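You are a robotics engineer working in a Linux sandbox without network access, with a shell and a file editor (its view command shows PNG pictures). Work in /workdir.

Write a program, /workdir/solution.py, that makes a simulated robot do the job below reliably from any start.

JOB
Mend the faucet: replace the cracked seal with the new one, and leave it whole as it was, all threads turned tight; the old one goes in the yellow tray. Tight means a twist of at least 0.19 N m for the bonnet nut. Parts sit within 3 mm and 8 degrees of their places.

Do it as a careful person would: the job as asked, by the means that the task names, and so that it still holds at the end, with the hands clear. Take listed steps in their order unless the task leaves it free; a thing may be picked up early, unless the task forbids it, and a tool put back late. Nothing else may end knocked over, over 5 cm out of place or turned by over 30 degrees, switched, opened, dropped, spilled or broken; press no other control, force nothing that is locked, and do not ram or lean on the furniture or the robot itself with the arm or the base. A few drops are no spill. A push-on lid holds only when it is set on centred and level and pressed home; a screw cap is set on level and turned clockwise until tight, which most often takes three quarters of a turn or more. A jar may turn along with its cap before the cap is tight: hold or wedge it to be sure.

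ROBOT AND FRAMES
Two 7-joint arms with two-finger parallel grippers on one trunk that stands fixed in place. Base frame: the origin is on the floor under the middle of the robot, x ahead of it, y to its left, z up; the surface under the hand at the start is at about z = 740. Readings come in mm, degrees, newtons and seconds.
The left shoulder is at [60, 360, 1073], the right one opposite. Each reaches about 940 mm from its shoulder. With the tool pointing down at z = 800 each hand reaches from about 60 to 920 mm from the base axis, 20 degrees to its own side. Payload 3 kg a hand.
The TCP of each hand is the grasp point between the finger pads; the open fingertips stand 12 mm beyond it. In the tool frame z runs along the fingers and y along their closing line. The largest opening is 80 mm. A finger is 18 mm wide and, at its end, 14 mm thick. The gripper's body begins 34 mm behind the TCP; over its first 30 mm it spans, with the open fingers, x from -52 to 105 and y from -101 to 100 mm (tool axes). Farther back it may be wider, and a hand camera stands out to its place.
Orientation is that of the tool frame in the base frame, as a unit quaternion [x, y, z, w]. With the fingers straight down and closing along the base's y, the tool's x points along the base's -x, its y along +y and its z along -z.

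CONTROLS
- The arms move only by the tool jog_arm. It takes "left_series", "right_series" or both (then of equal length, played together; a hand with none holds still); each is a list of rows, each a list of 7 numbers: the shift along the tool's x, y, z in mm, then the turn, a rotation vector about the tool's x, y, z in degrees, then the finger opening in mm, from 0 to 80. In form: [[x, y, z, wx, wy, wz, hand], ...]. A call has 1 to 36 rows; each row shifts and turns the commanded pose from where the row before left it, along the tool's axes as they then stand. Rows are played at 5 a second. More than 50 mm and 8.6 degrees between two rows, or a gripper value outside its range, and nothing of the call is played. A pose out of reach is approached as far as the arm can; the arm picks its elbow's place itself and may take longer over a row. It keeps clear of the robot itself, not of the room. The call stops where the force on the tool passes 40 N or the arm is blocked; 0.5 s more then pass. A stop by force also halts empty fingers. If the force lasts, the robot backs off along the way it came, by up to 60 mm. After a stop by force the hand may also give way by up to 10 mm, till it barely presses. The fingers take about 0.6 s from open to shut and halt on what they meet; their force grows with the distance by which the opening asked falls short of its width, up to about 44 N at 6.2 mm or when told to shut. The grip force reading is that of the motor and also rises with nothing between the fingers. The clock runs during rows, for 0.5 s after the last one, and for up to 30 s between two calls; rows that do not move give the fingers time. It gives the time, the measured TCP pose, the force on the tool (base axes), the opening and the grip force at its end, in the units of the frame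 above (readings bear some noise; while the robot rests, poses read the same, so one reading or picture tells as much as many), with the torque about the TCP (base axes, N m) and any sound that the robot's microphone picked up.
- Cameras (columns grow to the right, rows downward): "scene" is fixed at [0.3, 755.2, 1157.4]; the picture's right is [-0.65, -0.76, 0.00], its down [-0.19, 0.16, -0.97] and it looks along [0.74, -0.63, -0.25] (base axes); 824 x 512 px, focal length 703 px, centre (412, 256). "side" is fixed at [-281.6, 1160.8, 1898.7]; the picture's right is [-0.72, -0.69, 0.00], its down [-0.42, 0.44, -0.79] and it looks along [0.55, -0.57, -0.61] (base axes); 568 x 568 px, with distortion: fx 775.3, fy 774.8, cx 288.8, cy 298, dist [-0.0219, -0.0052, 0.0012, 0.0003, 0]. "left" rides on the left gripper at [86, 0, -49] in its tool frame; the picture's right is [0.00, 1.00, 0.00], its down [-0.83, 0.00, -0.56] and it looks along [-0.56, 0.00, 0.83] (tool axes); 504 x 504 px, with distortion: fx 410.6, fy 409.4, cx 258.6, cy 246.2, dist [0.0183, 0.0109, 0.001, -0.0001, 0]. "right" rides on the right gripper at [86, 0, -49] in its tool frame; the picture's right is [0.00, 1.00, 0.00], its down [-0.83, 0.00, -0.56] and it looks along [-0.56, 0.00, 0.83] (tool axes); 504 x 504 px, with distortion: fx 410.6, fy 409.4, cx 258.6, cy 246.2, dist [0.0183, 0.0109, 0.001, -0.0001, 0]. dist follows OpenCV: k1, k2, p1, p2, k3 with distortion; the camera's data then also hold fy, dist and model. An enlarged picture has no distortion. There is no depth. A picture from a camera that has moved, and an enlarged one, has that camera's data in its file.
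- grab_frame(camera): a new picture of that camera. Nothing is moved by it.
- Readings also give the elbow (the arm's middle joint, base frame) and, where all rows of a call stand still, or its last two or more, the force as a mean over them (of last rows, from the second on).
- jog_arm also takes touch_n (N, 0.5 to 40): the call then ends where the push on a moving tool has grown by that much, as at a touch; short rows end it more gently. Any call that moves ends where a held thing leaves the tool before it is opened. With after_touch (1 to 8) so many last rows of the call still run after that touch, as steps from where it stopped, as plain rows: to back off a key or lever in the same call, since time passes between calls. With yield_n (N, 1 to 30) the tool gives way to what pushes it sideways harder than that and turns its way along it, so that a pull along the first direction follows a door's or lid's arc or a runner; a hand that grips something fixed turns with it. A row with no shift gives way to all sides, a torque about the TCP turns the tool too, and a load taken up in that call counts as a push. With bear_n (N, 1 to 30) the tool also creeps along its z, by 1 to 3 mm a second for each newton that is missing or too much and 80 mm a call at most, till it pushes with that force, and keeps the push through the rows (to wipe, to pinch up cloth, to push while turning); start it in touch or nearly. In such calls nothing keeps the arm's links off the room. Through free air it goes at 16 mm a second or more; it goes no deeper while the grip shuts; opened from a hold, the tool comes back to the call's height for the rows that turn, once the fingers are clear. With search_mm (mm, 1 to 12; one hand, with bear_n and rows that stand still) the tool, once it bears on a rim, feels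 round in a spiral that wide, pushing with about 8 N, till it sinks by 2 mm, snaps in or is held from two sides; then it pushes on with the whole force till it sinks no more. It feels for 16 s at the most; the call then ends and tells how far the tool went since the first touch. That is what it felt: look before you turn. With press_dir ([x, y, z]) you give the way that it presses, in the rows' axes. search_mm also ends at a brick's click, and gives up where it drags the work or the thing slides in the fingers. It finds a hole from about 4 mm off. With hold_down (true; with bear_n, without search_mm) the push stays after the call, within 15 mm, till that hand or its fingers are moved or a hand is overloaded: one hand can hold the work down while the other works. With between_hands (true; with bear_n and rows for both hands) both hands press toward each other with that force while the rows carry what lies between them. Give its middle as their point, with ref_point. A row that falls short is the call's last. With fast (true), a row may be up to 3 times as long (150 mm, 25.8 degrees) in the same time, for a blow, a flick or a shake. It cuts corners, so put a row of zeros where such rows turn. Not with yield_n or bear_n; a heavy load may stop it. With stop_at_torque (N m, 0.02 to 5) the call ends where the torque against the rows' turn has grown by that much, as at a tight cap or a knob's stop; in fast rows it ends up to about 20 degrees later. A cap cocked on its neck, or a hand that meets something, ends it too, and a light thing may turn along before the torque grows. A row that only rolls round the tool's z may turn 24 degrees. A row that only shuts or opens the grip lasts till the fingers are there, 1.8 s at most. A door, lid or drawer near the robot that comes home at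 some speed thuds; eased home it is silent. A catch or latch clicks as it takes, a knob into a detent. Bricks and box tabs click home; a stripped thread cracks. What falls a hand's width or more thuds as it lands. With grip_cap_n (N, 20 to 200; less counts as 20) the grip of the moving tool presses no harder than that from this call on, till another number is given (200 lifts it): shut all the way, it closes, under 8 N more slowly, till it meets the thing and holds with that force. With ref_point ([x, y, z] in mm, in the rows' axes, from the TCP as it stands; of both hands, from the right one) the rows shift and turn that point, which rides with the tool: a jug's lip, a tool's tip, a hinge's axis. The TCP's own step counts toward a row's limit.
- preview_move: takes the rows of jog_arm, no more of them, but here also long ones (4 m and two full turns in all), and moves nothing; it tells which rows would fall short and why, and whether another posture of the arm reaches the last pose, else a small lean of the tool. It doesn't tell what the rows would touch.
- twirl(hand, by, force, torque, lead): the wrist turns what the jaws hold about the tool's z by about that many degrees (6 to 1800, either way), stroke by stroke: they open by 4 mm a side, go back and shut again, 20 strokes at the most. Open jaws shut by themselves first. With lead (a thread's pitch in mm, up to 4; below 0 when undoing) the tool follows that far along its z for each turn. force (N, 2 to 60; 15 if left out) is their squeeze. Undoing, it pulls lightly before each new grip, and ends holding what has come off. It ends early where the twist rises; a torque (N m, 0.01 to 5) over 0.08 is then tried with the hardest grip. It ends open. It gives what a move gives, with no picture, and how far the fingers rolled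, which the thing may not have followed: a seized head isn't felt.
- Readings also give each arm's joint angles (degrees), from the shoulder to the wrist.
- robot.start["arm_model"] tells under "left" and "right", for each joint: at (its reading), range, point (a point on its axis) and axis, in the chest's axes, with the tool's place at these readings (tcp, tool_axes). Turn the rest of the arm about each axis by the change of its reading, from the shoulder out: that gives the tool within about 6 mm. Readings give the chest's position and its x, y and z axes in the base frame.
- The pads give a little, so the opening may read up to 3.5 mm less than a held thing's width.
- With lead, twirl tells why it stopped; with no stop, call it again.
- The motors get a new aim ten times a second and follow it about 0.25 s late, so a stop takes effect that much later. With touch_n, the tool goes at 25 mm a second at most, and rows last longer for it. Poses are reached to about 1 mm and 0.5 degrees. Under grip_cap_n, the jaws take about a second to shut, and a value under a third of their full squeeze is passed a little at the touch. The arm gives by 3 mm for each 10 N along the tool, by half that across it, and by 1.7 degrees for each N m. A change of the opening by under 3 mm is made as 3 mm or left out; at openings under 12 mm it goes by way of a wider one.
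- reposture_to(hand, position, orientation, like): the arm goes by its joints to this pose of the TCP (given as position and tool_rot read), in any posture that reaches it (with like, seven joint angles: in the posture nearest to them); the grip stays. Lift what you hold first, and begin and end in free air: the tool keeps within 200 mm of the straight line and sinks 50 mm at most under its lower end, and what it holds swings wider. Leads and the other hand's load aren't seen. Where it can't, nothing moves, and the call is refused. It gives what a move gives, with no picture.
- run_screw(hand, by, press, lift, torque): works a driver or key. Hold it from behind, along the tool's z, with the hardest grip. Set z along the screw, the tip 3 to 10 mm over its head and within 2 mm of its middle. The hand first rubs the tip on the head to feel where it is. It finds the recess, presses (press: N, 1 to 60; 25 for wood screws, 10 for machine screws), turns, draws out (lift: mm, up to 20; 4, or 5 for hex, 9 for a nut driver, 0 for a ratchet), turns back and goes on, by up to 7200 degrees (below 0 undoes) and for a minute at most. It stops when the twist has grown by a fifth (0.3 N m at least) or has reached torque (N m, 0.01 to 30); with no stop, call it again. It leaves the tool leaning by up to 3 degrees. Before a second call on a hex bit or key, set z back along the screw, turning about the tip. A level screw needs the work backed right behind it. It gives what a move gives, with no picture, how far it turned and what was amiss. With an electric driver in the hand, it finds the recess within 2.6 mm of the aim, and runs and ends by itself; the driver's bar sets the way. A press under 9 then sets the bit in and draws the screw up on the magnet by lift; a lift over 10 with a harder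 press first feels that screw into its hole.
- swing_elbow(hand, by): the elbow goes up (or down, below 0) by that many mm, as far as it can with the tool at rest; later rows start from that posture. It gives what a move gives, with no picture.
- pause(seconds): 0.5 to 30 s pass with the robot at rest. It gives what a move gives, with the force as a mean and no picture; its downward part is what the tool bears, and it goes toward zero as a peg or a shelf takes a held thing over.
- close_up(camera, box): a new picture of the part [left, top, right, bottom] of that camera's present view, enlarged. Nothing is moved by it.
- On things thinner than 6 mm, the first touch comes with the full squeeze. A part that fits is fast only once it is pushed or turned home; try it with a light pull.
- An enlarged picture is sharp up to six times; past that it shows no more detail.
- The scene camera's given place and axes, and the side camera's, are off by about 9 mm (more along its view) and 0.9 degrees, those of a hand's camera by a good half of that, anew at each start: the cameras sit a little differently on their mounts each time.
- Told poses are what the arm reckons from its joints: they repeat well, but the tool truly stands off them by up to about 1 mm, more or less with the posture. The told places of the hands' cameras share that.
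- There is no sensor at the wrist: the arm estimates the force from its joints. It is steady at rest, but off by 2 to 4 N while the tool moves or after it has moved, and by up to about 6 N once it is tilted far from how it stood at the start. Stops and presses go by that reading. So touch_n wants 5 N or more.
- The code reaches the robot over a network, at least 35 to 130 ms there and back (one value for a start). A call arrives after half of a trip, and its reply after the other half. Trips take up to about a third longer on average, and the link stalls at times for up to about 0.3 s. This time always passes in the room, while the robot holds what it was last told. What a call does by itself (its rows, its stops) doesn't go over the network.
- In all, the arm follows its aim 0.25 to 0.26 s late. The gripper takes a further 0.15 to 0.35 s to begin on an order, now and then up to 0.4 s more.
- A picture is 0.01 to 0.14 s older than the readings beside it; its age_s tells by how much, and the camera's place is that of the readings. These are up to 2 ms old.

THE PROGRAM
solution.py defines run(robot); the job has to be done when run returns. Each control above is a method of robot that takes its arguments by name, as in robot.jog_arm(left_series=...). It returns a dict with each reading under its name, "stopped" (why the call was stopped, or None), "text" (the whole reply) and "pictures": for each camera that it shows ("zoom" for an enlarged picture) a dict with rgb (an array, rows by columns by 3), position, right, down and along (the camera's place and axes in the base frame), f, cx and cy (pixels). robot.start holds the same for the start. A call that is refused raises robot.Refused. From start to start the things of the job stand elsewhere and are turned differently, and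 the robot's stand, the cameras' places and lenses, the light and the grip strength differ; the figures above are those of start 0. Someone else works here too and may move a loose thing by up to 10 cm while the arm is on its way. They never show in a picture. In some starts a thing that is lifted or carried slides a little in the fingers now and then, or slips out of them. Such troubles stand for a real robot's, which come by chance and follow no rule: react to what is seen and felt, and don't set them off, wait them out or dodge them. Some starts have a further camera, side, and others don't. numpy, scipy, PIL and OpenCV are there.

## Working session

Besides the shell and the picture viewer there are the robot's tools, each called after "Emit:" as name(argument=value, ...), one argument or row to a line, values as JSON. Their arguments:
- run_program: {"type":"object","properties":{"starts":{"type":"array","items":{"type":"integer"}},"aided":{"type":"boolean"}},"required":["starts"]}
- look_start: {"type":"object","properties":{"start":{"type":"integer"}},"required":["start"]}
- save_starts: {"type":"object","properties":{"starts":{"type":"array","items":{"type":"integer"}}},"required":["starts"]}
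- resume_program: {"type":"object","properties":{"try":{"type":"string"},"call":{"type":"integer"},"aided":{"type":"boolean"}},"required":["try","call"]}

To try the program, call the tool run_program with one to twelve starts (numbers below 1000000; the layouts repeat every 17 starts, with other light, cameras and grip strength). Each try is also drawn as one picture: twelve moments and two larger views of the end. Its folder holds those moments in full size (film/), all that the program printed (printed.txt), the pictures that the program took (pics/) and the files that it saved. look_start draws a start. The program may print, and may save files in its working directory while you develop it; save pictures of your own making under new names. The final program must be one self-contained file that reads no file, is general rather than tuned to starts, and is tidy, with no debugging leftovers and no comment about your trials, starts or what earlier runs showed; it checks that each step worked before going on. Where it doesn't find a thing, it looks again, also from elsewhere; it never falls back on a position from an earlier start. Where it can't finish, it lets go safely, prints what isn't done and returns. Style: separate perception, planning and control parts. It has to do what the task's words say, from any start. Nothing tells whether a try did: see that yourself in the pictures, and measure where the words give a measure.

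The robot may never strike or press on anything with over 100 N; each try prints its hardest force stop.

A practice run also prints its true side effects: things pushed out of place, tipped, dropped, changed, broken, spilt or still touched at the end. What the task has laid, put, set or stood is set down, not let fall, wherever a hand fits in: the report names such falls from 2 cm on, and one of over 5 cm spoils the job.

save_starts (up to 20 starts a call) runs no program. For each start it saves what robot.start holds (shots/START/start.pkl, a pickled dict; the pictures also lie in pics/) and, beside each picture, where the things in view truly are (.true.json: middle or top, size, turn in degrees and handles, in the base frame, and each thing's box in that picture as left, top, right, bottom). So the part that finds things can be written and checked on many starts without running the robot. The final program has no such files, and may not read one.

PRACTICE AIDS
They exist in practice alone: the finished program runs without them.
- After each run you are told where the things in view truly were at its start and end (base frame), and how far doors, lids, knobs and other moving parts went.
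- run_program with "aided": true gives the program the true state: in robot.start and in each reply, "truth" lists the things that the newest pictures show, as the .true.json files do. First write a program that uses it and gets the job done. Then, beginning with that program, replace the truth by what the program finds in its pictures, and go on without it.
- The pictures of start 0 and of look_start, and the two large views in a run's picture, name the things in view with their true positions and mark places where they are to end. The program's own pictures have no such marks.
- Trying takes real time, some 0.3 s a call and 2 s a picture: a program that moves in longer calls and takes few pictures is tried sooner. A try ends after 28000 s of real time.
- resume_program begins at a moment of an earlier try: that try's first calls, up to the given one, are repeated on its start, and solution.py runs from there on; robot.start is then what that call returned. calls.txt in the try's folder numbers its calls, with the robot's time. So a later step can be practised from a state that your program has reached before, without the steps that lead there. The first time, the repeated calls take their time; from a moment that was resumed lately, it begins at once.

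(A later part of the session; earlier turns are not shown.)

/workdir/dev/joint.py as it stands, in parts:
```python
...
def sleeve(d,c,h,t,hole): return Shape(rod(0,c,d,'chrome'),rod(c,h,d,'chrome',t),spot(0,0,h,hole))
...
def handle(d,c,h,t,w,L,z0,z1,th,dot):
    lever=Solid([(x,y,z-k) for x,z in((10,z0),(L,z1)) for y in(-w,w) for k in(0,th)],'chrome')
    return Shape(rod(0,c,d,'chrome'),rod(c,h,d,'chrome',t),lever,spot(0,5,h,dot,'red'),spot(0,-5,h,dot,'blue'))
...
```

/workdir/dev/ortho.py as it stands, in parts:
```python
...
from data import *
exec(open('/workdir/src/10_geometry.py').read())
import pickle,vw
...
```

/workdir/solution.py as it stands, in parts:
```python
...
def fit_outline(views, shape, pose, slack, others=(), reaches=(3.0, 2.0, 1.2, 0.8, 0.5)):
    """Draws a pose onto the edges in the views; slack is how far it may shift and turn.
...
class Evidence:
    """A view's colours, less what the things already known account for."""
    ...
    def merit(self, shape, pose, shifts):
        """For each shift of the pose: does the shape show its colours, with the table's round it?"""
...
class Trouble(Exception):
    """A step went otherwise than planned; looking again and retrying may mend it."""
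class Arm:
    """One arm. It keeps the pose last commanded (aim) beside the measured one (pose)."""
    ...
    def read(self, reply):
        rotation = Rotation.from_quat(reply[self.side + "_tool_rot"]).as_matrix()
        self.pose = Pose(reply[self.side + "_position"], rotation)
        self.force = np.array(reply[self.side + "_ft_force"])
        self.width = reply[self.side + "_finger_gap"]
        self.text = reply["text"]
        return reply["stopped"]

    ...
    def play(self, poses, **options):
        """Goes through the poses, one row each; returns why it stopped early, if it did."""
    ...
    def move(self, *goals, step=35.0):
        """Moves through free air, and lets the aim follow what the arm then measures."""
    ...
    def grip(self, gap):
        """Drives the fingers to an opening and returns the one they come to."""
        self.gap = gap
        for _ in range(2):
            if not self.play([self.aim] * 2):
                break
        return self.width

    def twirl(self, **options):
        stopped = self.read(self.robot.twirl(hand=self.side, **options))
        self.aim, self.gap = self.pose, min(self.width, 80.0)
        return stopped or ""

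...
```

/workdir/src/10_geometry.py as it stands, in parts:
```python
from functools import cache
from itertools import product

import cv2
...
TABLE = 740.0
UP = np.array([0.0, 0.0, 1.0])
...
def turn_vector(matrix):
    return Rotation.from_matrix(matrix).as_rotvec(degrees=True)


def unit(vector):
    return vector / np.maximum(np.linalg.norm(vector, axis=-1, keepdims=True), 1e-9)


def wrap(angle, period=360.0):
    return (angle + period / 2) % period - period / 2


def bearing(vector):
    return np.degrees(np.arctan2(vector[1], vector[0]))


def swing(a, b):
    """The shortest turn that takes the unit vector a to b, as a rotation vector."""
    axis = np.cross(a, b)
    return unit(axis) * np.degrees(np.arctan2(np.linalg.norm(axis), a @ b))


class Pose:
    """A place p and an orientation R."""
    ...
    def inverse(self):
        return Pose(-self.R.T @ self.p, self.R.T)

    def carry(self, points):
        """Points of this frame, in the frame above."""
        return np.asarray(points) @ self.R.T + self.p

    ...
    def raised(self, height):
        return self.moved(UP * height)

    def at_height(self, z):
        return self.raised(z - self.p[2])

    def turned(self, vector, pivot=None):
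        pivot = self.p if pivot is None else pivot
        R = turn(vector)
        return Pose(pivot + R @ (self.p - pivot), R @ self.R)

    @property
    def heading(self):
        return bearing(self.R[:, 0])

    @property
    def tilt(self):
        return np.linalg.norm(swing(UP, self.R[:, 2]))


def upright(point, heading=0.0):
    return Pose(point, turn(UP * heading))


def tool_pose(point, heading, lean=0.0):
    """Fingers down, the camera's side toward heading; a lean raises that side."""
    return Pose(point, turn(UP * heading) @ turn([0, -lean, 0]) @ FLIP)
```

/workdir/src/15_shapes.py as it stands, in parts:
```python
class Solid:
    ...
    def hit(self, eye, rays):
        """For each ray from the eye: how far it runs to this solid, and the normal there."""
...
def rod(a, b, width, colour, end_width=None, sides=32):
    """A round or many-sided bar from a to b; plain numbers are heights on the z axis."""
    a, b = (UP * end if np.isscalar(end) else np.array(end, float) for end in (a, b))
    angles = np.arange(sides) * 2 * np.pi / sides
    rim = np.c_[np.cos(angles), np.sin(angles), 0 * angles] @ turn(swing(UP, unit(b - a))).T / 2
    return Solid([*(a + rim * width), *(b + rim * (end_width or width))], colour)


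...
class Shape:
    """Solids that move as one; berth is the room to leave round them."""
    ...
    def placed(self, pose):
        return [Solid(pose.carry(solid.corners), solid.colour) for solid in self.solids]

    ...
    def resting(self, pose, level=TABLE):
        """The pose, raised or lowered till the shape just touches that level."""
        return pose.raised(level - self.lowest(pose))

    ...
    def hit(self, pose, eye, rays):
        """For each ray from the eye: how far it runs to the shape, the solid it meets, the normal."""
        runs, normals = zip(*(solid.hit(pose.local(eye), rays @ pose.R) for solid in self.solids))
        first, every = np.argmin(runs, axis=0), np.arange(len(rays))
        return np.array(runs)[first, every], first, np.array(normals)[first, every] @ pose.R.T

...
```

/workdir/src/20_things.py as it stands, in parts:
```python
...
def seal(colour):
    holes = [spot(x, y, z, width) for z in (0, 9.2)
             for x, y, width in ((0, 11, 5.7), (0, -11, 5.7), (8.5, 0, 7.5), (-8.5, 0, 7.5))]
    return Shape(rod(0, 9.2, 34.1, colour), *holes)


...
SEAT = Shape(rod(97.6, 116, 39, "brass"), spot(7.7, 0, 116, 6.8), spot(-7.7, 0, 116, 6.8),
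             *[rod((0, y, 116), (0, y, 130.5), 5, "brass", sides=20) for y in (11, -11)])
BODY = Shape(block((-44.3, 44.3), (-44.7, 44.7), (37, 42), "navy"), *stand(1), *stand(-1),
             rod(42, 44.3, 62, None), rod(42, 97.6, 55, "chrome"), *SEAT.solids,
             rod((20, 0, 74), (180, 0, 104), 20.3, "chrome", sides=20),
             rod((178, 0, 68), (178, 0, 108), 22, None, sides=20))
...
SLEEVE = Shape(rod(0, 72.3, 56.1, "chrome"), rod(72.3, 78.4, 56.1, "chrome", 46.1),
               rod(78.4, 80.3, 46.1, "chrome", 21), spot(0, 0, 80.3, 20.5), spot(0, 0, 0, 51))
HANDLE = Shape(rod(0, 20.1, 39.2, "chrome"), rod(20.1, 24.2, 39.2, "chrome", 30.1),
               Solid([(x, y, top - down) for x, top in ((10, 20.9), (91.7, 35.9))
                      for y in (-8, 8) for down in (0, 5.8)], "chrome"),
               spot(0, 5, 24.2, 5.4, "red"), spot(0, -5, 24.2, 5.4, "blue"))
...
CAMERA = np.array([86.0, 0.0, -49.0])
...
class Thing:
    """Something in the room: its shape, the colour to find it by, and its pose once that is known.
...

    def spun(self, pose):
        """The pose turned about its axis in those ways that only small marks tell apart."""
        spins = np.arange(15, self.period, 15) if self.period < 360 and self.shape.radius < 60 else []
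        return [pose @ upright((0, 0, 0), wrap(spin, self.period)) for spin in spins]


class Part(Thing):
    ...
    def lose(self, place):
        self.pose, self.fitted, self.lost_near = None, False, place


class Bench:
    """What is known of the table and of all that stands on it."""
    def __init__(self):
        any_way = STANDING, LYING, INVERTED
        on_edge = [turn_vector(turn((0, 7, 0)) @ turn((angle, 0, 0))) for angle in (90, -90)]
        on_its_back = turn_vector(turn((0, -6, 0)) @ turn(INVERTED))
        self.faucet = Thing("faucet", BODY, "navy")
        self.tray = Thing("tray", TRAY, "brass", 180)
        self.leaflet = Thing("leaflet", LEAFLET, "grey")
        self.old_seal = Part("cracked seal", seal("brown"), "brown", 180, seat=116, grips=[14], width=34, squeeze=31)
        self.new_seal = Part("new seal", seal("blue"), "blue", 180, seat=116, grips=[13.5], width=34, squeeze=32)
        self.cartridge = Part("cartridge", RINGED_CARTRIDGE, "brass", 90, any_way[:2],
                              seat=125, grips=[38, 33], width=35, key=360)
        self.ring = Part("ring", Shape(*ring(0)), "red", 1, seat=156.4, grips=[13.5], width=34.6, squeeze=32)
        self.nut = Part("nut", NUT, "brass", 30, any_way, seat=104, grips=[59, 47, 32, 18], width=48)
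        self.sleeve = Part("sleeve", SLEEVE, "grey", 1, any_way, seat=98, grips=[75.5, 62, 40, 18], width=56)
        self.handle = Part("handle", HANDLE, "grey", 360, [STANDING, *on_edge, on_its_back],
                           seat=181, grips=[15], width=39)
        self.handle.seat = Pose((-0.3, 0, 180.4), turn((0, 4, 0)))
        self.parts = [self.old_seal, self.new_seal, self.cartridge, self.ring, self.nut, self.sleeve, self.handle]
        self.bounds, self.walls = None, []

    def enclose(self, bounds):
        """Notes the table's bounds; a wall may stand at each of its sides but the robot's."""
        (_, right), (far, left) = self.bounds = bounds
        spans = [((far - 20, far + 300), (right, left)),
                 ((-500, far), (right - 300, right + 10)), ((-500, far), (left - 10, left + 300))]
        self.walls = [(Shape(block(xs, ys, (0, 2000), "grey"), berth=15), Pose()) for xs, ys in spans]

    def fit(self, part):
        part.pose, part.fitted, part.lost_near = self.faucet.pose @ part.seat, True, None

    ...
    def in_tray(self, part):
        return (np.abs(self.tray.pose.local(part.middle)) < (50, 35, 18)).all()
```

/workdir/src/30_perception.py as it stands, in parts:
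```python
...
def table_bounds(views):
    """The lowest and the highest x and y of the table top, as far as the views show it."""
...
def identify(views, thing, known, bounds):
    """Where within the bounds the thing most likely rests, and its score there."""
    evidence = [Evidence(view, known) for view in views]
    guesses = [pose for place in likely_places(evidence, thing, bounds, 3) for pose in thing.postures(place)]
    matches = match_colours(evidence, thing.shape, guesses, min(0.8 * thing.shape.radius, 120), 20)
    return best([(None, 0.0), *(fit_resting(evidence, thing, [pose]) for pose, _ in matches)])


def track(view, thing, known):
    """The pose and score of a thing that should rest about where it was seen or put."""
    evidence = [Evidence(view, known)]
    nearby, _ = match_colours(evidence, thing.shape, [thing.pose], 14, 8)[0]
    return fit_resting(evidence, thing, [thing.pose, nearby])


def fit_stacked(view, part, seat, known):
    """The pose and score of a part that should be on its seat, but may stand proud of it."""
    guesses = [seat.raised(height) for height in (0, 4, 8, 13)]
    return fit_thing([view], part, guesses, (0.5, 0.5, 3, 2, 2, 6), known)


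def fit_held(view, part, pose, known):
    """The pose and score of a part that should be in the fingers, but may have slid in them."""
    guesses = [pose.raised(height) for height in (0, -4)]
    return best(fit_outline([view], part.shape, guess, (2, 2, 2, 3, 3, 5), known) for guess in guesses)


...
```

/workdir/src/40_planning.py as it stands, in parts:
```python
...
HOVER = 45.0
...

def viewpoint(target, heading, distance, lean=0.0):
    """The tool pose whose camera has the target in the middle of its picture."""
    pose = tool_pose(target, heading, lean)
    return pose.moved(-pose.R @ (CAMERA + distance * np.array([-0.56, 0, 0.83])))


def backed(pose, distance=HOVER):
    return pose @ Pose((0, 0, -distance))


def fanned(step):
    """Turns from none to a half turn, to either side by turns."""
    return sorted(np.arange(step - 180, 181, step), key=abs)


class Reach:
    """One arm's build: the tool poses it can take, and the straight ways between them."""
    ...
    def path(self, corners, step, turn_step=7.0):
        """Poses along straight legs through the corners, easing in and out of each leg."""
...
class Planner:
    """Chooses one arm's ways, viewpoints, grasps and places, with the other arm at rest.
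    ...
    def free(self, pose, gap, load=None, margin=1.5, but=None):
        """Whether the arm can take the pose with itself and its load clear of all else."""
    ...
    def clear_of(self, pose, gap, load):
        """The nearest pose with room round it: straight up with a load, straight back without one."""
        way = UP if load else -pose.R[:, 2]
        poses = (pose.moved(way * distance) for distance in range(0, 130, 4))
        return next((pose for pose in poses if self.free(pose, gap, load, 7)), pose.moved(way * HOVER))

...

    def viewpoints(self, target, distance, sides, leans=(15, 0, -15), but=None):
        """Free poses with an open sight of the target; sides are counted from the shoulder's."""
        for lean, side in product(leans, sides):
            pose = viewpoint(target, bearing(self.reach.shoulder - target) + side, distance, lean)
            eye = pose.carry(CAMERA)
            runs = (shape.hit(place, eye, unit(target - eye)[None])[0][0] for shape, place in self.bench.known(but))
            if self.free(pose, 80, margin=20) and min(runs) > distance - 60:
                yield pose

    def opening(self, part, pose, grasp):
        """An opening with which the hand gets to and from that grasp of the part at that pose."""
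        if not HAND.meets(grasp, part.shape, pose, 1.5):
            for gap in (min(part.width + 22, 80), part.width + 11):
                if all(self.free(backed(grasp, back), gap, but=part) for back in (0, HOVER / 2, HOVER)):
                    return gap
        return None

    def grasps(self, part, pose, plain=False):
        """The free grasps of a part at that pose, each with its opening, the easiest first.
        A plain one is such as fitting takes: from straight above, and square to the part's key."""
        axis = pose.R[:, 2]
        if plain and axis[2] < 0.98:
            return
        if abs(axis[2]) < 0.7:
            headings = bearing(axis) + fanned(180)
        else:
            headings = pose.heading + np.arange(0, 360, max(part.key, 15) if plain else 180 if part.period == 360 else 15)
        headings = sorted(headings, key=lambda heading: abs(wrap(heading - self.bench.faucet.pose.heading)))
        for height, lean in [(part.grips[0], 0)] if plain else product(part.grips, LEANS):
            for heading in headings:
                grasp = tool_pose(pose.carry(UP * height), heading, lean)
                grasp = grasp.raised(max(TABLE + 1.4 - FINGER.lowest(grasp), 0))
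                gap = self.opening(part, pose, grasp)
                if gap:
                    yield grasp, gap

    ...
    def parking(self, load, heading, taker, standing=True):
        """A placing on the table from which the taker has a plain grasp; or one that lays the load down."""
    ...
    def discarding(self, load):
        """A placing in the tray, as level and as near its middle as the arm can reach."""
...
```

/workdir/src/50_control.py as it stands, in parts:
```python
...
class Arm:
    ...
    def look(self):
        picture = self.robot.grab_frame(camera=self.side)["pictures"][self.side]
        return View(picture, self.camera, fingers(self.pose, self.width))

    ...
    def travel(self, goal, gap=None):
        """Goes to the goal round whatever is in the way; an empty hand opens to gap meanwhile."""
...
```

```bash
cd /workdir; python3 - <<'E'
s=open('src/15_shapes.py').read()
s=s.replace("angles = np.arange(sides) * 2 * np.pi / sides","angles = (np.arange(sides) + 0.5) * 2 * np.pi / sides")
open('src/15_shapes.py','w').write(s)
s=open('src/10_geometry.py').read()
s=s.replace("from functools import cache\nfrom itertools import product\n","from contextlib import suppress\nfrom functools import cache\nfrom itertools import islice, product\n")
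s=s.replace('''    @property
    def heading(self):''','''    def near(self, other, distance, angle):
        return (np.linalg.norm(self.p - other.p) < distance
                and np.linalg.norm(turn_vector(self.R @ other.R.T)) < angle)

    @property
    def heading(self):''')
open('src/10_geometry.py','w').write(s)
s=open('src/20_things.py').read()
s=s.replace('''    def spun(self, pose):''','''    def settled(self, pose, level):
        """How it comes to rest on that level when it is let go at this pose."""
        axis = pose.R[:, 2]
        wanted = UP if axis[2] > 0.6 or len(self.rests) == 1 else -UP if axis[2] < -0.6 else unit(axis * (1, 1, 0))
        return self.shape.resting(pose.turned(swing(axis, wanted), pose.carry(self.shape.middle)), level)

    def spun(self, pose):''')
s=s.replace('''        self.bounds, self.walls = None, []
''','''        self.whole = Thing("faucet", Shape(*BODY.solids, *SLEEVE.placed(self.sleeve.seat),
                                           *HANDLE.placed(self.handle.seat)), "navy")
        self.bounds, self.walls = None, []
''')
open('src/20_things.py','w').write(s)
s=open('src/40_planning.py').read()
a=s.index("    def viewpoints("); b=s.index("    def opening(")
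s=s[:a]+'''    def viewpoint(self, target, side, distances):
        """A free pose with an open sight of the target, or None; side is counted from the shoulder's."""
        others = [(shape, place) for shape, place in self.bench.known() if np.linalg.norm((place.p - target)[:2]) > 20]
        for lean, distance in product((5, 20, -15), distances):
            pose = facing(target, bearing(self.reach.shoulder - target) + side, distance, lean)
            eye = pose.carry(CAMERA)
            runs = [shape.hit(place, eye, unit(target - eye)[None])[0][0] for shape, place in others]
            if self.free(pose, 80, margin=20) and min(runs, default=np.inf) > distance - 15:
                return pose
        return None

'''+s[b:]
s=s.replace("def viewpoint(target, heading, distance, lean=0.0):","def facing(target, heading, distance, lean):")
s=s.replace('''        else:
            headings = pose.heading + np.arange(0, 360, max(part.key, 15) if plain else 180 if part.period == 360 else 15)
        headings = sorted(headings, key=lambda heading: abs(wrap(heading - self.bench.faucet.pose.heading)))
''','''        elif plain and part.key > 1:
            headings = pose.heading + np.arange(0, 360, part.key)
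        else:
            headings = pose.heading + fanned(180) if part is self.bench.handle else usual + fanned(15)
        headings = sorted(headings, key=lambda heading: abs(wrap(heading - usual - 3)))
''')
s=s.replace('''        axis = pose.R[:, 2]
        if plain and''','''        axis, usual = pose.R[:, 2], self.bench.faucet.pose.heading
        if plain and''')
open('src/40_planning.py','w').write(s)
E
cat > src/60_skills.py <<'E'


class Skills:
    """Looking for things, taking them and setting them down, each with its checks."""

    SEEN, HELD = 0.25, 0.35

    def __init__(self, robot):
        self.robot, self.bench = robot, Bench()
        left, right = Reach(robot.start, "left"), Reach(robot.start, "right")
        self.left = Arm(robot, "left", Planner(self.bench, left, right))
        self.right = Arm(robot, "right", Planner(self.bench, right, left))
        self.arms, self.busy = (self.left, self.right), self.left

    def go(self, arm, goal, gap=None):
        """Sends one arm to the goal, with the other at rest."""
        if self.busy is not arm:
            self.busy.travel(self.busy.reach.rest, 80)
            self.busy = arm
        arm.travel(goal, gap)

    def look_from(self, arm, pose):
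        self.go(arm, pose, 80)
        return arm.look()

    def lookouts(self):
        """High poses from which the hands together see the whole table, then others at a slant."""
        middle = (self.left.reach.rest.p + self.right.reach.rest.p) / 2
        yield self.right, self.right.reach.rest
        yield self.left, self.left.reach.rest
        yield self.left, tool_pose(middle + (80, 40, 0), 180, 14)
        for side, across, ahead in product((0, 70, -70), (140, 420, -140, -420), (-80, 280)):
            arm = self.left if across > 0 else self.right
            pose = arm.plan.viewpoint(Pose(middle + (ahead, across, 0)).at_height(TABLE).p, side, [520])
            if pose:
                yield arm, pose

    def close_looks(self, target, count):
        """So many views of the target from near by, from different sides."""
        choices = ((arm, arm.plan.viewpoint(target, side, (230, 330))) for arm, side in product(self.arms, fanned(60)))
        return [self.look_from(*choice) for choice in islice((choice for choice in choices if choice[1]), count)]

    def find(self, thing, near=None):
        """Searches for a thing, first near a place, then all over; a close look has to bear it out."""
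        def views():
            yield from self.close_looks(Pose(near).at_height(TABLE).p, 1) if near is not None else ()
            yield from (self.look_from(arm, pose) for arm, pose in self.lookouts())

        thing.pose = None
        for view in views():
            pose, score = identify([view], thing, self.bench.known(), self.bench.bounds + [(-80, 0), (0, 0)])
            if score > self.SEEN / 2:
                place = pose.carry(thing.shape.middle)
                close = self.close_looks(place, 2) or [view]
                pose, score = identify(close, thing, self.bench.known(), place[:2] + [(-60, -60), (60, 60)])
                if score > self.SEEN * 1.3:
                    thing.pose = pose
                    return
        raise Trouble(f"the {thing.name} is nowhere to be seen")

    def measure(self, arm, part):
        """Looks at a part from where the hand is; returns by how much its known place had to change."""
        known, before = self.bench.known(but=part), part.pose
        if part.fitted:
            pose, score = fit_stacked(arm.look(), part, self.bench.faucet.pose @ part.seat, known)
        else:
            pose, score = track(arm.look(), part, known)
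        if score < self.SEEN:
            part.lose(part.middle)
            raise Trouble(f"the {part.name} is not where it should be")
        part.pose = pose
        return np.linalg.norm(pose.p - before.p)

    def check_hold(self, arm):
        """Looks how the part now sits in the fingers; returns the view."""
        (part, held), view = arm.load, arm.look()
        pose, score = fit_held(view, part, arm.pose @ held, self.bench.known())
        if score < self.HELD or arm.width < part.width - 6:
            raise Trouble(f"the {part.name} is not in the fingers as it should be")
        arm.load = part, arm.pose.inverse() @ pose
        return view

    def reach_for(self, arm, part, choose):
        """Brings the open fingers round a part; choose gives the grasp for its present pose.
        A loose part has to be seen twice in the same place, since someone may be moving it."""
        choice = choose()
        for looks in range(6):
            if choice is None:
                break
            self.go(arm, backed(choice[0]), choice[1])
            steady = self.measure(arm, part) < 1.5 and looks > 0 or part.fitted
            choice = choose()
            if choice and steady and backed(choice[0]).near(arm.aim, 5, 20):
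                self.go(arm, backed(choice[0], HOVER - 10), choice[1])
                if arm.feel(choice[0], 8, step=5):
                    raise Trouble(f"the fingers touched something on their way to the {part.name}")
                return
        raise Trouble(f"the {part.name} offers no steady grasp")

    def take(self, arm, part):
        """Closes the fingers on the part and eases it off what it rests or sticks on."""
        held = arm.pose.inverse() @ part.pose
        if abs(arm.grip(part.squeeze) - part.width + 1) > 4:
            arm.grip(min(part.width + 22, 80))
            raise Trouble(f"the fingers did not close on the {part.name}")
        arm.load, part.pose, part.fitted = (part, held), None, False
        stopped = arm.play(arm.reach.path([arm.aim, arm.aim.raised(16)], 2))
        if stopped:
            raise Trouble(stopped)
        self.check_hold(arm)

    def let_go(self, arm, gap):
        """Opens the fingers and backs off; the part is taken to stay where it was."""
        part, held = arm.load
        part.pose, arm.load, arm.aim = arm.pose @ held, None, arm.pose
        arm.grip(gap)
        arm.move(backed(arm.aim), step=12)

    def set_down(self, arm, choose, check=None):
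        """Lowers the load till it touches and lets go; choose gives the placing for the present hold."""
        part, choice = arm.load[0], choose()
        for _ in range(4):
            if choice is None:
                break
            self.go(arm, choice[0].raised(25))
            view = self.check_hold(arm)
            if check:
                check(view)
            choice = choose()
            if choice and choice[0].raised(25).near(arm.aim, 8, 10):
                tool, gap = choice
                arm.move(tool.raised(10), step=8)
                if arm.feel(tool.raised(-5), 6, step=2) and arm.pose.p[2] > tool.p[2] + 6:
                    raise Trouble(f"something is under the {part.name}")
                self.let_go(arm, gap)
                part.pose = part.settled(part.pose, TABLE + 4.5 * self.bench.in_tray(part))
                self.measure(arm, part)
                return
        raise Trouble(f"there is no place for the {part.name}")

    def park(self, arm, taker, standing=True):
        self.set_down(arm, lambda: arm.plan.parking(arm.load, arm.aim.heading, taker.plan, standing))

    def put_aside(self, arm):
        """Empties a hand whose hold is in doubt; what it held has to be looked for afresh."""
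        part = arm.load[0]
        if arm.grip(0) > 3:
            with suppress(Trouble):
                self.check_hold(arm)
            choice = (arm.plan.parking(arm.load, arm.aim.heading, self.left.plan)
                      or arm.plan.parking(arm.load, arm.aim.heading, self.left.plan, standing=False))
            if choice:
                self.go(arm, choice[0].raised(30))
            arm.feel(arm.aim.at_height(TABLE + 12), 6)
        self.let_go(arm, 80)
        part.lose(part.middle)
E
cat > src/70_job.py <<'E'


# ----------------------------------------------------------------------- job

class Job(Skills):
    """The repair, step by step; each step is tried again from what is then seen if it goes wrong."""

    ATTEMPTS = 8

    def survey(self):
        """Finds the things on the table, and how each camera sits, from the look of the faucet."""
        bench, lookouts = self.bench, self.lookouts()
        shots = [(arm, self.look_from(arm, pose)) for arm, pose in islice(lookouts, 3)]
        bench.enclose(table_bounds([view for _, view in shots]))

        def spot(thing):
            while True:
                known = bench.known(but=thing)
                thing.pose, score = identify([view for _, view in shots], thing, known, bench.bounds)
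                if score > self.SEEN:
                    return
                thing.pose = None
                arm, pose = next(lookouts, (None, None))
                if arm is None:
                    raise Trouble(f"the {thing.name} is nowhere to be seen")
                shots.append((arm, self.look_from(arm, pose)))

        spot(bench.whole)
        self.place_faucet(bench.whole.pose)
        spot(bench.leaflet)
        for arm, slack in ((self.left, 10.0), (self.right, 0.5)):
            self.calibrate(arm, [view for owner, view in shots if owner is arm], slack)
        for thing in (bench.leaflet, bench.tray, bench.new_seal):
            spot(thing)

    def place_faucet(self, pose):
        bench = self.bench
        bench.faucet.pose = upright(pose.at_height(TABLE).p, pose.heading)
        for part in (bench.old_seal, bench.cartridge, bench.nut, bench.sleeve, bench.handle):
            bench.fit(part)

    def calibrate(self, arm, views, slack):
        """Looks at the faucet from several sides till the camera's mount accounts for all the views."""
        faucet = self.bench.faucet
        sides = (60, 0, -60, -120, -170) if arm is self.left else (-60, 0, 60)
        for offset in (0, -25, 20):
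            poses = [arm.plan.viewpoint(faucet.pose.carry(UP * 140), side + offset, (240, 300, 380)) for side in sides]
            views += [self.look_from(arm, pose) for pose in poses if pose]
            mount, pose, support = calibrate(views, self.bench.whole.shape, faucet.pose, slack)
            if support > 0.5 and len(views) > len(sides) - 1:
                arm.camera.mount = mount
                if arm is self.left:
                    self.place_faucet(pose)
                return
        raise Trouble(f"the {arm.side} camera's pictures of the faucet do not agree")

    def reach_plainly(self, arm, part):
        self.reach_for(arm, part, lambda: next(arm.plan.grasps(part, part.pose, plain=True), None))

    def make_ready(self, part, taker):
        """Moves and turns a part, by either hand, till the taker has a plain grasp of it."""
        def choose():
            return next(((grasp, gap) for grasp, gap in arm.plan.grasps(part, part.pose) if arm.plan.parking(
                (part, grasp.inverse() @ part.pose), grasp.heading, taker.plan, standing)), None)

        for _ in range(4):
            if any(taker.plan.grasps(part, part.pose, plain=True)):
                return
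            for standing, arm in product((True, False), self.arms):
                if choose():
                    self.reach_for(arm, part, choose)
                    self.take(arm, part)
                    self.park(arm, taker, standing)
                    break
        raise Trouble(f"neither hand can get hold of the {part.name}")

    def take_off(self, part):
        if part.fitted:
            self.reach_plainly(self.left, part)
            if part is self.bench.nut:
                self.unscrew(self.left, part)
            self.take(self.left, part)
            self.park(self.left, self.left)

    def unscrew(self, arm, nut):
        for _ in range(4):
            if "off" in arm.twirl(by=-1800, force=30, lead=-1.5):
                nut.pose = upright(arm.pose.p - UP * nut.grips[0], arm.pose.heading)
                return
        raise Trouble("the nut does not come off")

    def discard(self, seal):
        """Lays the cracked seal in the tray, with the hand that reaches it."""
        def check(view):
            tray.pose, score = track(view, tray, self.bench.known(but=tray) + [(seal.shape, arm.pose @ arm.load[1])])
            if score < self.SEEN:
                tray.pose = None
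                raise Trouble("the tray is not where it was")

        tray = self.bench.tray
        if tray.pose is None:
            self.find(tray)
        load = seal, tool_pose(UP * seal.grips[0], 0).inverse()
        arm = next((arm for arm in self.arms if arm.plan.discarding(load)), None)
        if arm is None:
            raise Trouble("neither hand reaches the tray")
        self.make_ready(seal, arm)
        self.reach_plainly(arm, seal)
        self.take(arm, seal)
        self.set_down(arm, lambda: arm.plan.discarding(arm.load), check)
        if not self.bench.in_tray(seal):
            raise Trouble("the cracked seal missed the tray")

    def insert(self, arm, part, leeway):
        """Lowers the held part onto its seat, till it stands no more than the leeway proud of it."""
        bench = self.bench
        for attempt in range(4):
            seating = arm.plan.seating(arm.load)
            entry = arm.plan.clear_of(seating, arm.width, arm.load).p[2] - seating.p[2]
            if part is bench.new_seal:
                self.go(arm, seating.raised(HOVER))
                hidden = [(part.shape, arm.pose @ arm.load[1])]
                pose, score = fit_outline([arm.look()], SEAT, bench.faucet.pose, (1, 1, 0.3, 0.05, 0.05, 0.3), hidden)
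                bench.faucet.pose = upright(pose.at_height(TABLE).p, pose.heading) if score > self.HELD else bench.faucet.pose
            self.go(arm, arm.plan.seating(arm.load).raised(entry + 4))
            self.check_hold(arm)
            seating = arm.plan.seating(arm.load)
            arm.move(seating.raised(entry), step=4)
            arm.move(seating.raised(entry - 4), step=2)
            arm.feel(seating.raised(-4), 7)
            if arm.pose.p[2] - seating.p[2] < leeway:
                part.fitted = True
                return
            arm.move(arm.aim.raised(10), step=5)
        raise Trouble(f"the {part.name} does not go in")

    def tighten(self, arm):
        for _ in range(4):
            if "torque asked for" in arm.twirl(by=1800, force=20, lead=1.5, torque=0.4):
                return
        raise Trouble("the nut does not turn tight")

    def press_home(self, arm, part, force):
        """Presses on the top of a part with the fingertips."""
        top = tool_pose(part.pose.carry(UP * (part.shape.high[2] + 12)), self.bench.faucet.pose.heading)
        self.go(arm, top.raised(8), part.width - 26)
        arm.feel(top.raised(-20), force)
        arm.move(top.raised(25), step=12)
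        self.measure(arm, part)

    def put_on(self, part):
        arm, bench = self.left, self.bench
        self.make_ready(part, arm)
        self.reach_plainly(arm, part)
        self.take(arm, part)
        self.insert(arm, part, {bench.nut: 9, bench.sleeve: 9, bench.new_seal: 4}.get(part, 3))
        if part is bench.nut:
            self.tighten(arm)
        self.let_go(arm, min(part.width + 22, 80))
        if part is bench.nut:
            self.go(arm, backed(tool_pose(bench.faucet.pose.carry(UP * 163), bench.faucet.pose.heading)))
        self.measure(arm, part)
        if part is bench.sleeve:
            self.press_home(arm, part, 30)
        if not bench.seated(part):
            raise Trouble(f"the {part.name} does not sit right")

    def regain(self):
        """Empties the hands and finds what was lost."""
        for arm in self.arms:
            if arm.load:
                self.put_aside(arm)
        for part in self.bench.parts:
            if part.lost_near is not None:
                self.find(part, part.lost_near)
                part.lost_near = None

    def persist(self, step, *parts):
        for attempts_left in reversed(range(self.ATTEMPTS)):
            try:
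                self.regain()
                return step(*parts)
            except (Trouble, self.robot.Refused) as trouble:
                if not attempts_left:
                    raise
                print(f"Trying again: {trouble}")

    def steps(self):
        bench = self.bench
        yield "look over the table", self.survey
        for part in (bench.handle, bench.sleeve, bench.nut, bench.cartridge):
            yield f"take off the {part.name}", self.take_off, part
        yield "lay the cracked seal in the tray", self.discard, bench.old_seal
        for part in (bench.new_seal, bench.cartridge, bench.nut, bench.sleeve, bench.handle):
            yield f"put on the {part.name}", self.put_on, part

    def stand_clear(self):
        for arm in self.arms:
            with suppress(Trouble, self.robot.Refused):
                if arm.load:
                    self.put_aside(arm)
        with suppress(Trouble, self.robot.Refused):
            self.busy.travel(self.busy.reach.rest, 80)


def run(robot):
    job = Job(robot)
    steps = list(job.steps())
    try:
        while steps:
            job.persist(*steps[0][1:])
            steps.pop(0)
        print("The faucet is mended.")
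    except (Trouble, robot.Refused) as trouble:
        print(f"Stopped: {trouble}. Not done: {', '.join(step[0] for step in steps)}.")
    finally:
        job.stand_clear()
E
cat >> src/20_things.py <<'E'

    def seated(self, part):
        """Whether a fitted part was seen to be all the way down and square on its seat."""
        off = (self.faucet.pose @ part.seat).inverse() @ part.pose
        askew = wrap(off.heading, part.period)
        return part.fitted and np.linalg.norm(off.p) < 1.8 and off.tilt < 5 and (part.key <= 30 or abs(askew) < 6)
E
cat > dev/wrap.py <<'E'


# ======================= dev wrapper (not part of the solution) =======================
import json, time, traceback, pickle
np.set_printoptions(precision=1, suppress=True, linewidth=220)
TR={}; NAMES={'cracked seal':'cracked seal','new seal':'new seal','cartridge':'faucet cartridge','nut':'bonnet nut','sleeve':'trim sleeve','handle':'faucet handle','tray':'scrap','leaflet':'faucet leaflet','ring':'red ring'}
class Spy:
    def __init__(s,robot):
        s.r=robot; s.start=robot.start; s.Refused=robot.Refused; s.n=0; s.log=[]; s.last=robot.start; s.fresh=set(); s.elbow=0
        for t in robot.start.get('truth',[]): TR[t['name']]=t
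    def __getattr__(s,name):
        f=getattr(s.r,name)
        def g(**kw):
            res=f(**kw); s.n+=1
            if 'left_position' in res: s.last=res; s.elbow=min(s.elbow,res['right_elbow'][1])
            if 'heard' in res.get('text',''): print('   heard',s.n,[l[-60:] for l in res['text'].split('\n') if 'heard' in l])
            if res.get('stopped') and ('touch' not in res['stopped']): print('   stopped',s.n,name,res['stopped'][:110])
            for t in res.get('truth',[]): TR[t['name']]=t
            if res.get('pictures') and name=='grab_frame':
                c=kw['camera']; s.fresh={t['name'] for t in res.get('truth',[])}
                s.log.append(dict(call=s.n,tag=TAG[-1],p=list(s.last[c+'_position']),R=Rotation.from_quat(s.last[c+'_tool_rot']).as_matrix().tolist(),gap=s.last[c+'_finger_gap'],truth=res.get('truth',[])))
                json.dump(s.log,open('log.json','w'),default=float)
            return res
        return g
TAG=['']
def err(thing,pose):
    t=TR.get(NAMES.get(thing.name))
    if pose is None: return 'none'
    o=f'at{pose.p} h{pose.heading:.1f} t{pose.tilt:.1f}'
    if t and t['name'] in S.fresh and 'centre' in t:
        o+=f" ERR{pose.carry(thing.shape.middle)-t['centre']} yaw{wrap(pose.heading-t['yaw']-180,thing.period):.0f} tilt{t['tilt']}"
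    return o
def logged(name):
    f=globals()[name]
    def g(view,thing,*a):
        t0=time.process_time(); pose,score=f(view,thing,*a)
        x=''
        if name=='fit_held': x=f' moved{pose.p-a[0].p}{turn_vector(pose.R@a[0].R.T)}'
        if name=='fit_stacked': o=a[0].inverse()@pose; x=f' off{o.p}{turn_vector(o.R)} merit{Evidence(view,a[1]).merit(thing.shape,pose,np.zeros((1,3)))[0]:.2f}'
        print(f'  {S.n} {name} {thing.name} s{score:.2f} {err(thing,pose)}{x} {time.process_time()-t0:.0f}s')
        return pose,score
    globals()[name]=g
for n in ('identify','track','fit_stacked','fit_held'): logged(n)
_cal=calibrate
def calibrate(views,*a):
    m,p,s=_cal(views,*a); print(f'  {S.n} calibrate n{len(views)} {m.p} {turn_vector(m.R)} F{p.p} {p.heading:.1f} s{s:.2f}'); return m,p,s
_persist=Job.persist
def persist(self,step,*parts):
    TAG.append(step.__name__+' '+' '.join(p.name for p in parts)); print(f"STEP {TAG[-1]} call {S.n} t{S.last['time_s']:.0f} cpu{time.process_time():.0f}")
    state=dict(poses={t.name:(t.pose.p,t.pose.R) for t in [self.bench.faucet,self.bench.tray,self.bench.leaflet,*self.bench.parts] if t.pose is not None},fitted=[p.name for p in self.bench.parts if p.fitted],bounds=self.bench.bounds,cams={a.side:(a.camera.mount.p,a.camera.mount.R,a.camera.cast) for a in self.arms},busy=self.busy.side,step=len(TAG)-2,gaps={a.side:a.gap for a in self.arms})
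    pickle.dump(state,open(f'state_{S.n:03d}.pkl','wb'))
    return _persist(self,step,*parts)
Job.persist=persist
_feel=Arm.feel
def feel(self,goal,force,step=3.0):
    a=self.pose; r=_feel(self,goal,force,step)
    print(f'  {S.n} feel {self.side} from{a.p-goal.p} to{self.pose.p-goal.p} goal{goal.p} h{goal.heading:.0f} lean{180-goal.tilt:.1f} touch {r} F{np.array(S.last[self.side+"_ft_force"])}'); return r
Arm.feel=feel
_run=run
def run(robot):
    global S
    S=Spy(robot)
    try: _run(S)
    except Exception: traceback.print_exc(file=__import__('sys').stdout)
    print(f"END calls {S.n} t{S.last['time_s']:.0f} cpu{time.process_time():.0f} elbow{S.elbow}")
    print(' '*2500)
E
cat > dev/build.sh <<'E'
#!/bin/bash
# build.sh [dev|final] [extra file]
cd /workdir
if [ "$1" = final ]; then cat src/*.py > solution.py; else cat src/*.py dev/wrap.py $2 > solution.py; fi
python3 -m py_compile solution.py && wc -l solution.py
E
chmod +x dev/build.sh; dev/build.sh dev; python3 -c "
import pickle;d=pickle.load(open('shots/0/start.pkl','rb'));print([t['name'] for t in d.get('truth',[])])"; grep -ho '"name": "[a-z ]*"' runs/034_start2/log.json | sort | uniq -c
```

```text
1444 solution.py
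[]
     17 "name": "bonnet nut"
      8 "name": "cracked seal"
     16 "name": "faucet cartridge"
     50 "name": "faucet handle"
     35 "name": "faucet leaflet"
     50 "name": "new seal"
     15 "name": "pressure ring"
     50 "name": "scrap"
     50 "name": "trim sleeve"
     42 "name": "yellow tray"
```

```bash
cd /workdir; ls; ls src dev; wc -l src/*; cat dev/build.sh; cat dev/wrap.py
```

```text
__pycache__
dev
pics
runs
shots
solution.py
src
start0
v
vw.py
dev:
build.sh
data.py
dims.json
dims.py
hk.sh
hooktest.py
joint.py
last.sh
lib.py
mk.sh
mounts.pkl
mounts36.pkl
ortho.py
pr.sh
spy.py
stats_task.py
t_cal.py
t_cal2.py
t_cls.py
t_col.py
t_col2.py
t_grid.py
t_leaf.py
t_leaf2.py
t_search.py
vw.py
wrap.py
x.sh
xlib.py

src:
10_geometry.py
15_shapes.py
20_things.py
30_perception.py
40_planning.py
50_control.py
60_skills.py
70_job.py
  100 src/10_geometry.py
  104 src/15_shapes.py
  168 src/20_things.py
  321 src/30_perception.py
  228 src/40_planning.py
   84 src/50_control.py
  156 src/60_skills.py
  217 src/70_job.py
 1378 total
#!/bin/bash
# build.sh [dev|final] [extra file]
cd /workdir
if [ "$1" = final ]; then cat src/*.py > solution.py; else cat src/*.py dev/wrap.py $2 > solution.py; fi
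python3 -m py_compile solution.py && wc -l solution.py


# ======================= dev wrapper (not part of the solution) =======================
import json, time, traceback, pickle
np.set_printoptions(precision=1, suppress=True, linewidth=220)
TR={}; NAMES={'cracked seal':'cracked seal','new seal':'new seal','cartridge':'faucet cartridge','nut':'bonnet nut','sleeve':'trim sleeve','handle':'faucet handle','tray':'scrap','leaflet':'faucet leaflet','ring':'red ring'}
class Spy:
    def __init__(s,robot):
        s.r=robot; s.start=robot.start; s.Refused=robot.Refused; s.n=0; s.log=[]; s.last=robot.start; s.fresh=set(); s.elbow=0
        for t in robot.start.get('truth',[]): TR[t['name']]=t
    def __getattr__(s,name):
        f=getattr(s.r,name)
        def g(**kw):
            res=f(**kw); s.n+=1
            if 'left_position' in res: s.last=res; s.elbow=min(s.elbow,res['right_elbow'][1])
            if 'heard' in res.get('text',''): print('   heard',s.n,[l[-60:] for l in res['text'].split('\n') if 'heard' in l])
            if res.get('stopped') and ('touch' not in res['stopped']): print('   stopped',s.n,name,res['stopped'][:110])
            for t in res.get('truth',[]): TR[t['name']]=t
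            if res.get('pictures') and name=='grab_frame':
                c=kw['camera']; s.fresh={t['name'] for t in res.get('truth',[])}
                s.log.append(dict(call=s.n,tag=TAG[-1],p=list(s.last[c+'_position']),R=Rotation.from_quat(s.last[c+'_tool_rot']).as_matrix().tolist(),gap=s.last[c+'_finger_gap'],truth=res.get('truth',[])))
                json.dump(s.log,open('log.json','w'),default=float)
            return res
        return g
TAG=['']
def err(thing,pose):
    t=TR.get(NAMES.get(thing.name))
    if pose is None: return 'none'
    o=f'at{pose.p} h{pose.heading:.1f} t{pose.tilt:.1f}'
    if t and t['name'] in S.fresh and 'centre' in t:
        o+=f" ERR{pose.carry(thing.shape.middle)-t['centre']} yaw{wrap(pose.heading-t['yaw']-180,thing.period):.0f} tilt{t['tilt']}"
    return o
def logged(name):
    f=globals()[name]
    def g(view,thing,*a):
        t0=time.process_time(); pose,score=f(view,thing,*a)
        x=''
        if name=='fit_held': x=f' moved{pose.p-a[0].p}{turn_vector(pose.R@a[0].R.T)}'
        if name=='fit_stacked': o=a[0].inverse()@pose; x=f' off{o.p}{turn_vector(o.R)} merit{Evidence(view,a[1]).merit(thing.shape,pose,np.zeros((1,3)))[0]:.2f}'
        print(f'  {S.n} {name} {thing.name} s{score:.2f} {err(thing,pose)}{x} {time.process_time()-t0:.0f}s')
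        return pose,score
    globals()[name]=g
for n in ('identify','track','fit_stacked','fit_held'): logged(n)
_cal=calibrate
def calibrate(views,*a):
    m,p,s=_cal(views,*a); print(f'  {S.n} calibrate n{len(views)} {m.p} {turn_vector(m.R)} F{p.p} {p.heading:.1f} s{s:.2f}'); return m,p,s
_persist=Job.persist
def persist(self,step,*parts):
    TAG.append(step.__name__+' '+' '.join(p.name for p in parts)); print(f"STEP {TAG[-1]} call {S.n} t{S.last['time_s']:.0f} cpu{time.process_time():.0f}")
    state=dict(poses={t.name:(t.pose.p,t.pose.R) for t in [self.bench.faucet,self.bench.tray,self.bench.leaflet,*self.bench.parts] if t.pose is not None},fitted=[p.name for p in self.bench.parts if p.fitted],bounds=self.bench.bounds,cams={a.side:(a.camera.mount.p,a.camera.mount.R,a.camera.cast) for a in self.arms},busy=self.busy.side,step=len(TAG)-2,gaps={a.side:a.gap for a in self.arms})
    pickle.dump(state,open(f'state_{S.n:03d}.pkl','wb'))
    return _persist(self,step,*parts)
Job.persist=persist
_feel=Arm.feel
def feel(self,goal,force,step=3.0):
    a=self.pose; r=_feel(self,goal,force,step)
    print(f'  {S.n} feel {self.side} from{a.p-goal.p} to{self.pose.p-goal.p} goal{goal.p} h{goal.heading:.0f} lean{180-goal.tilt:.1f} touch {r} F{np.array(S.last[self.side+"_ft_force"])}'); return r
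Arm.feel=feel
_run=run
def run(robot):
    global S
    S=Spy(robot)
    try: _run(S)
    except Exception: traceback.print_exc(file=__import__('sys').stdout)
    print(f"END calls {S.n} t{S.last['time_s']:.0f} cpu{time.process_time():.0f} elbow{S.elbow}")
    print(' '*2500)
```

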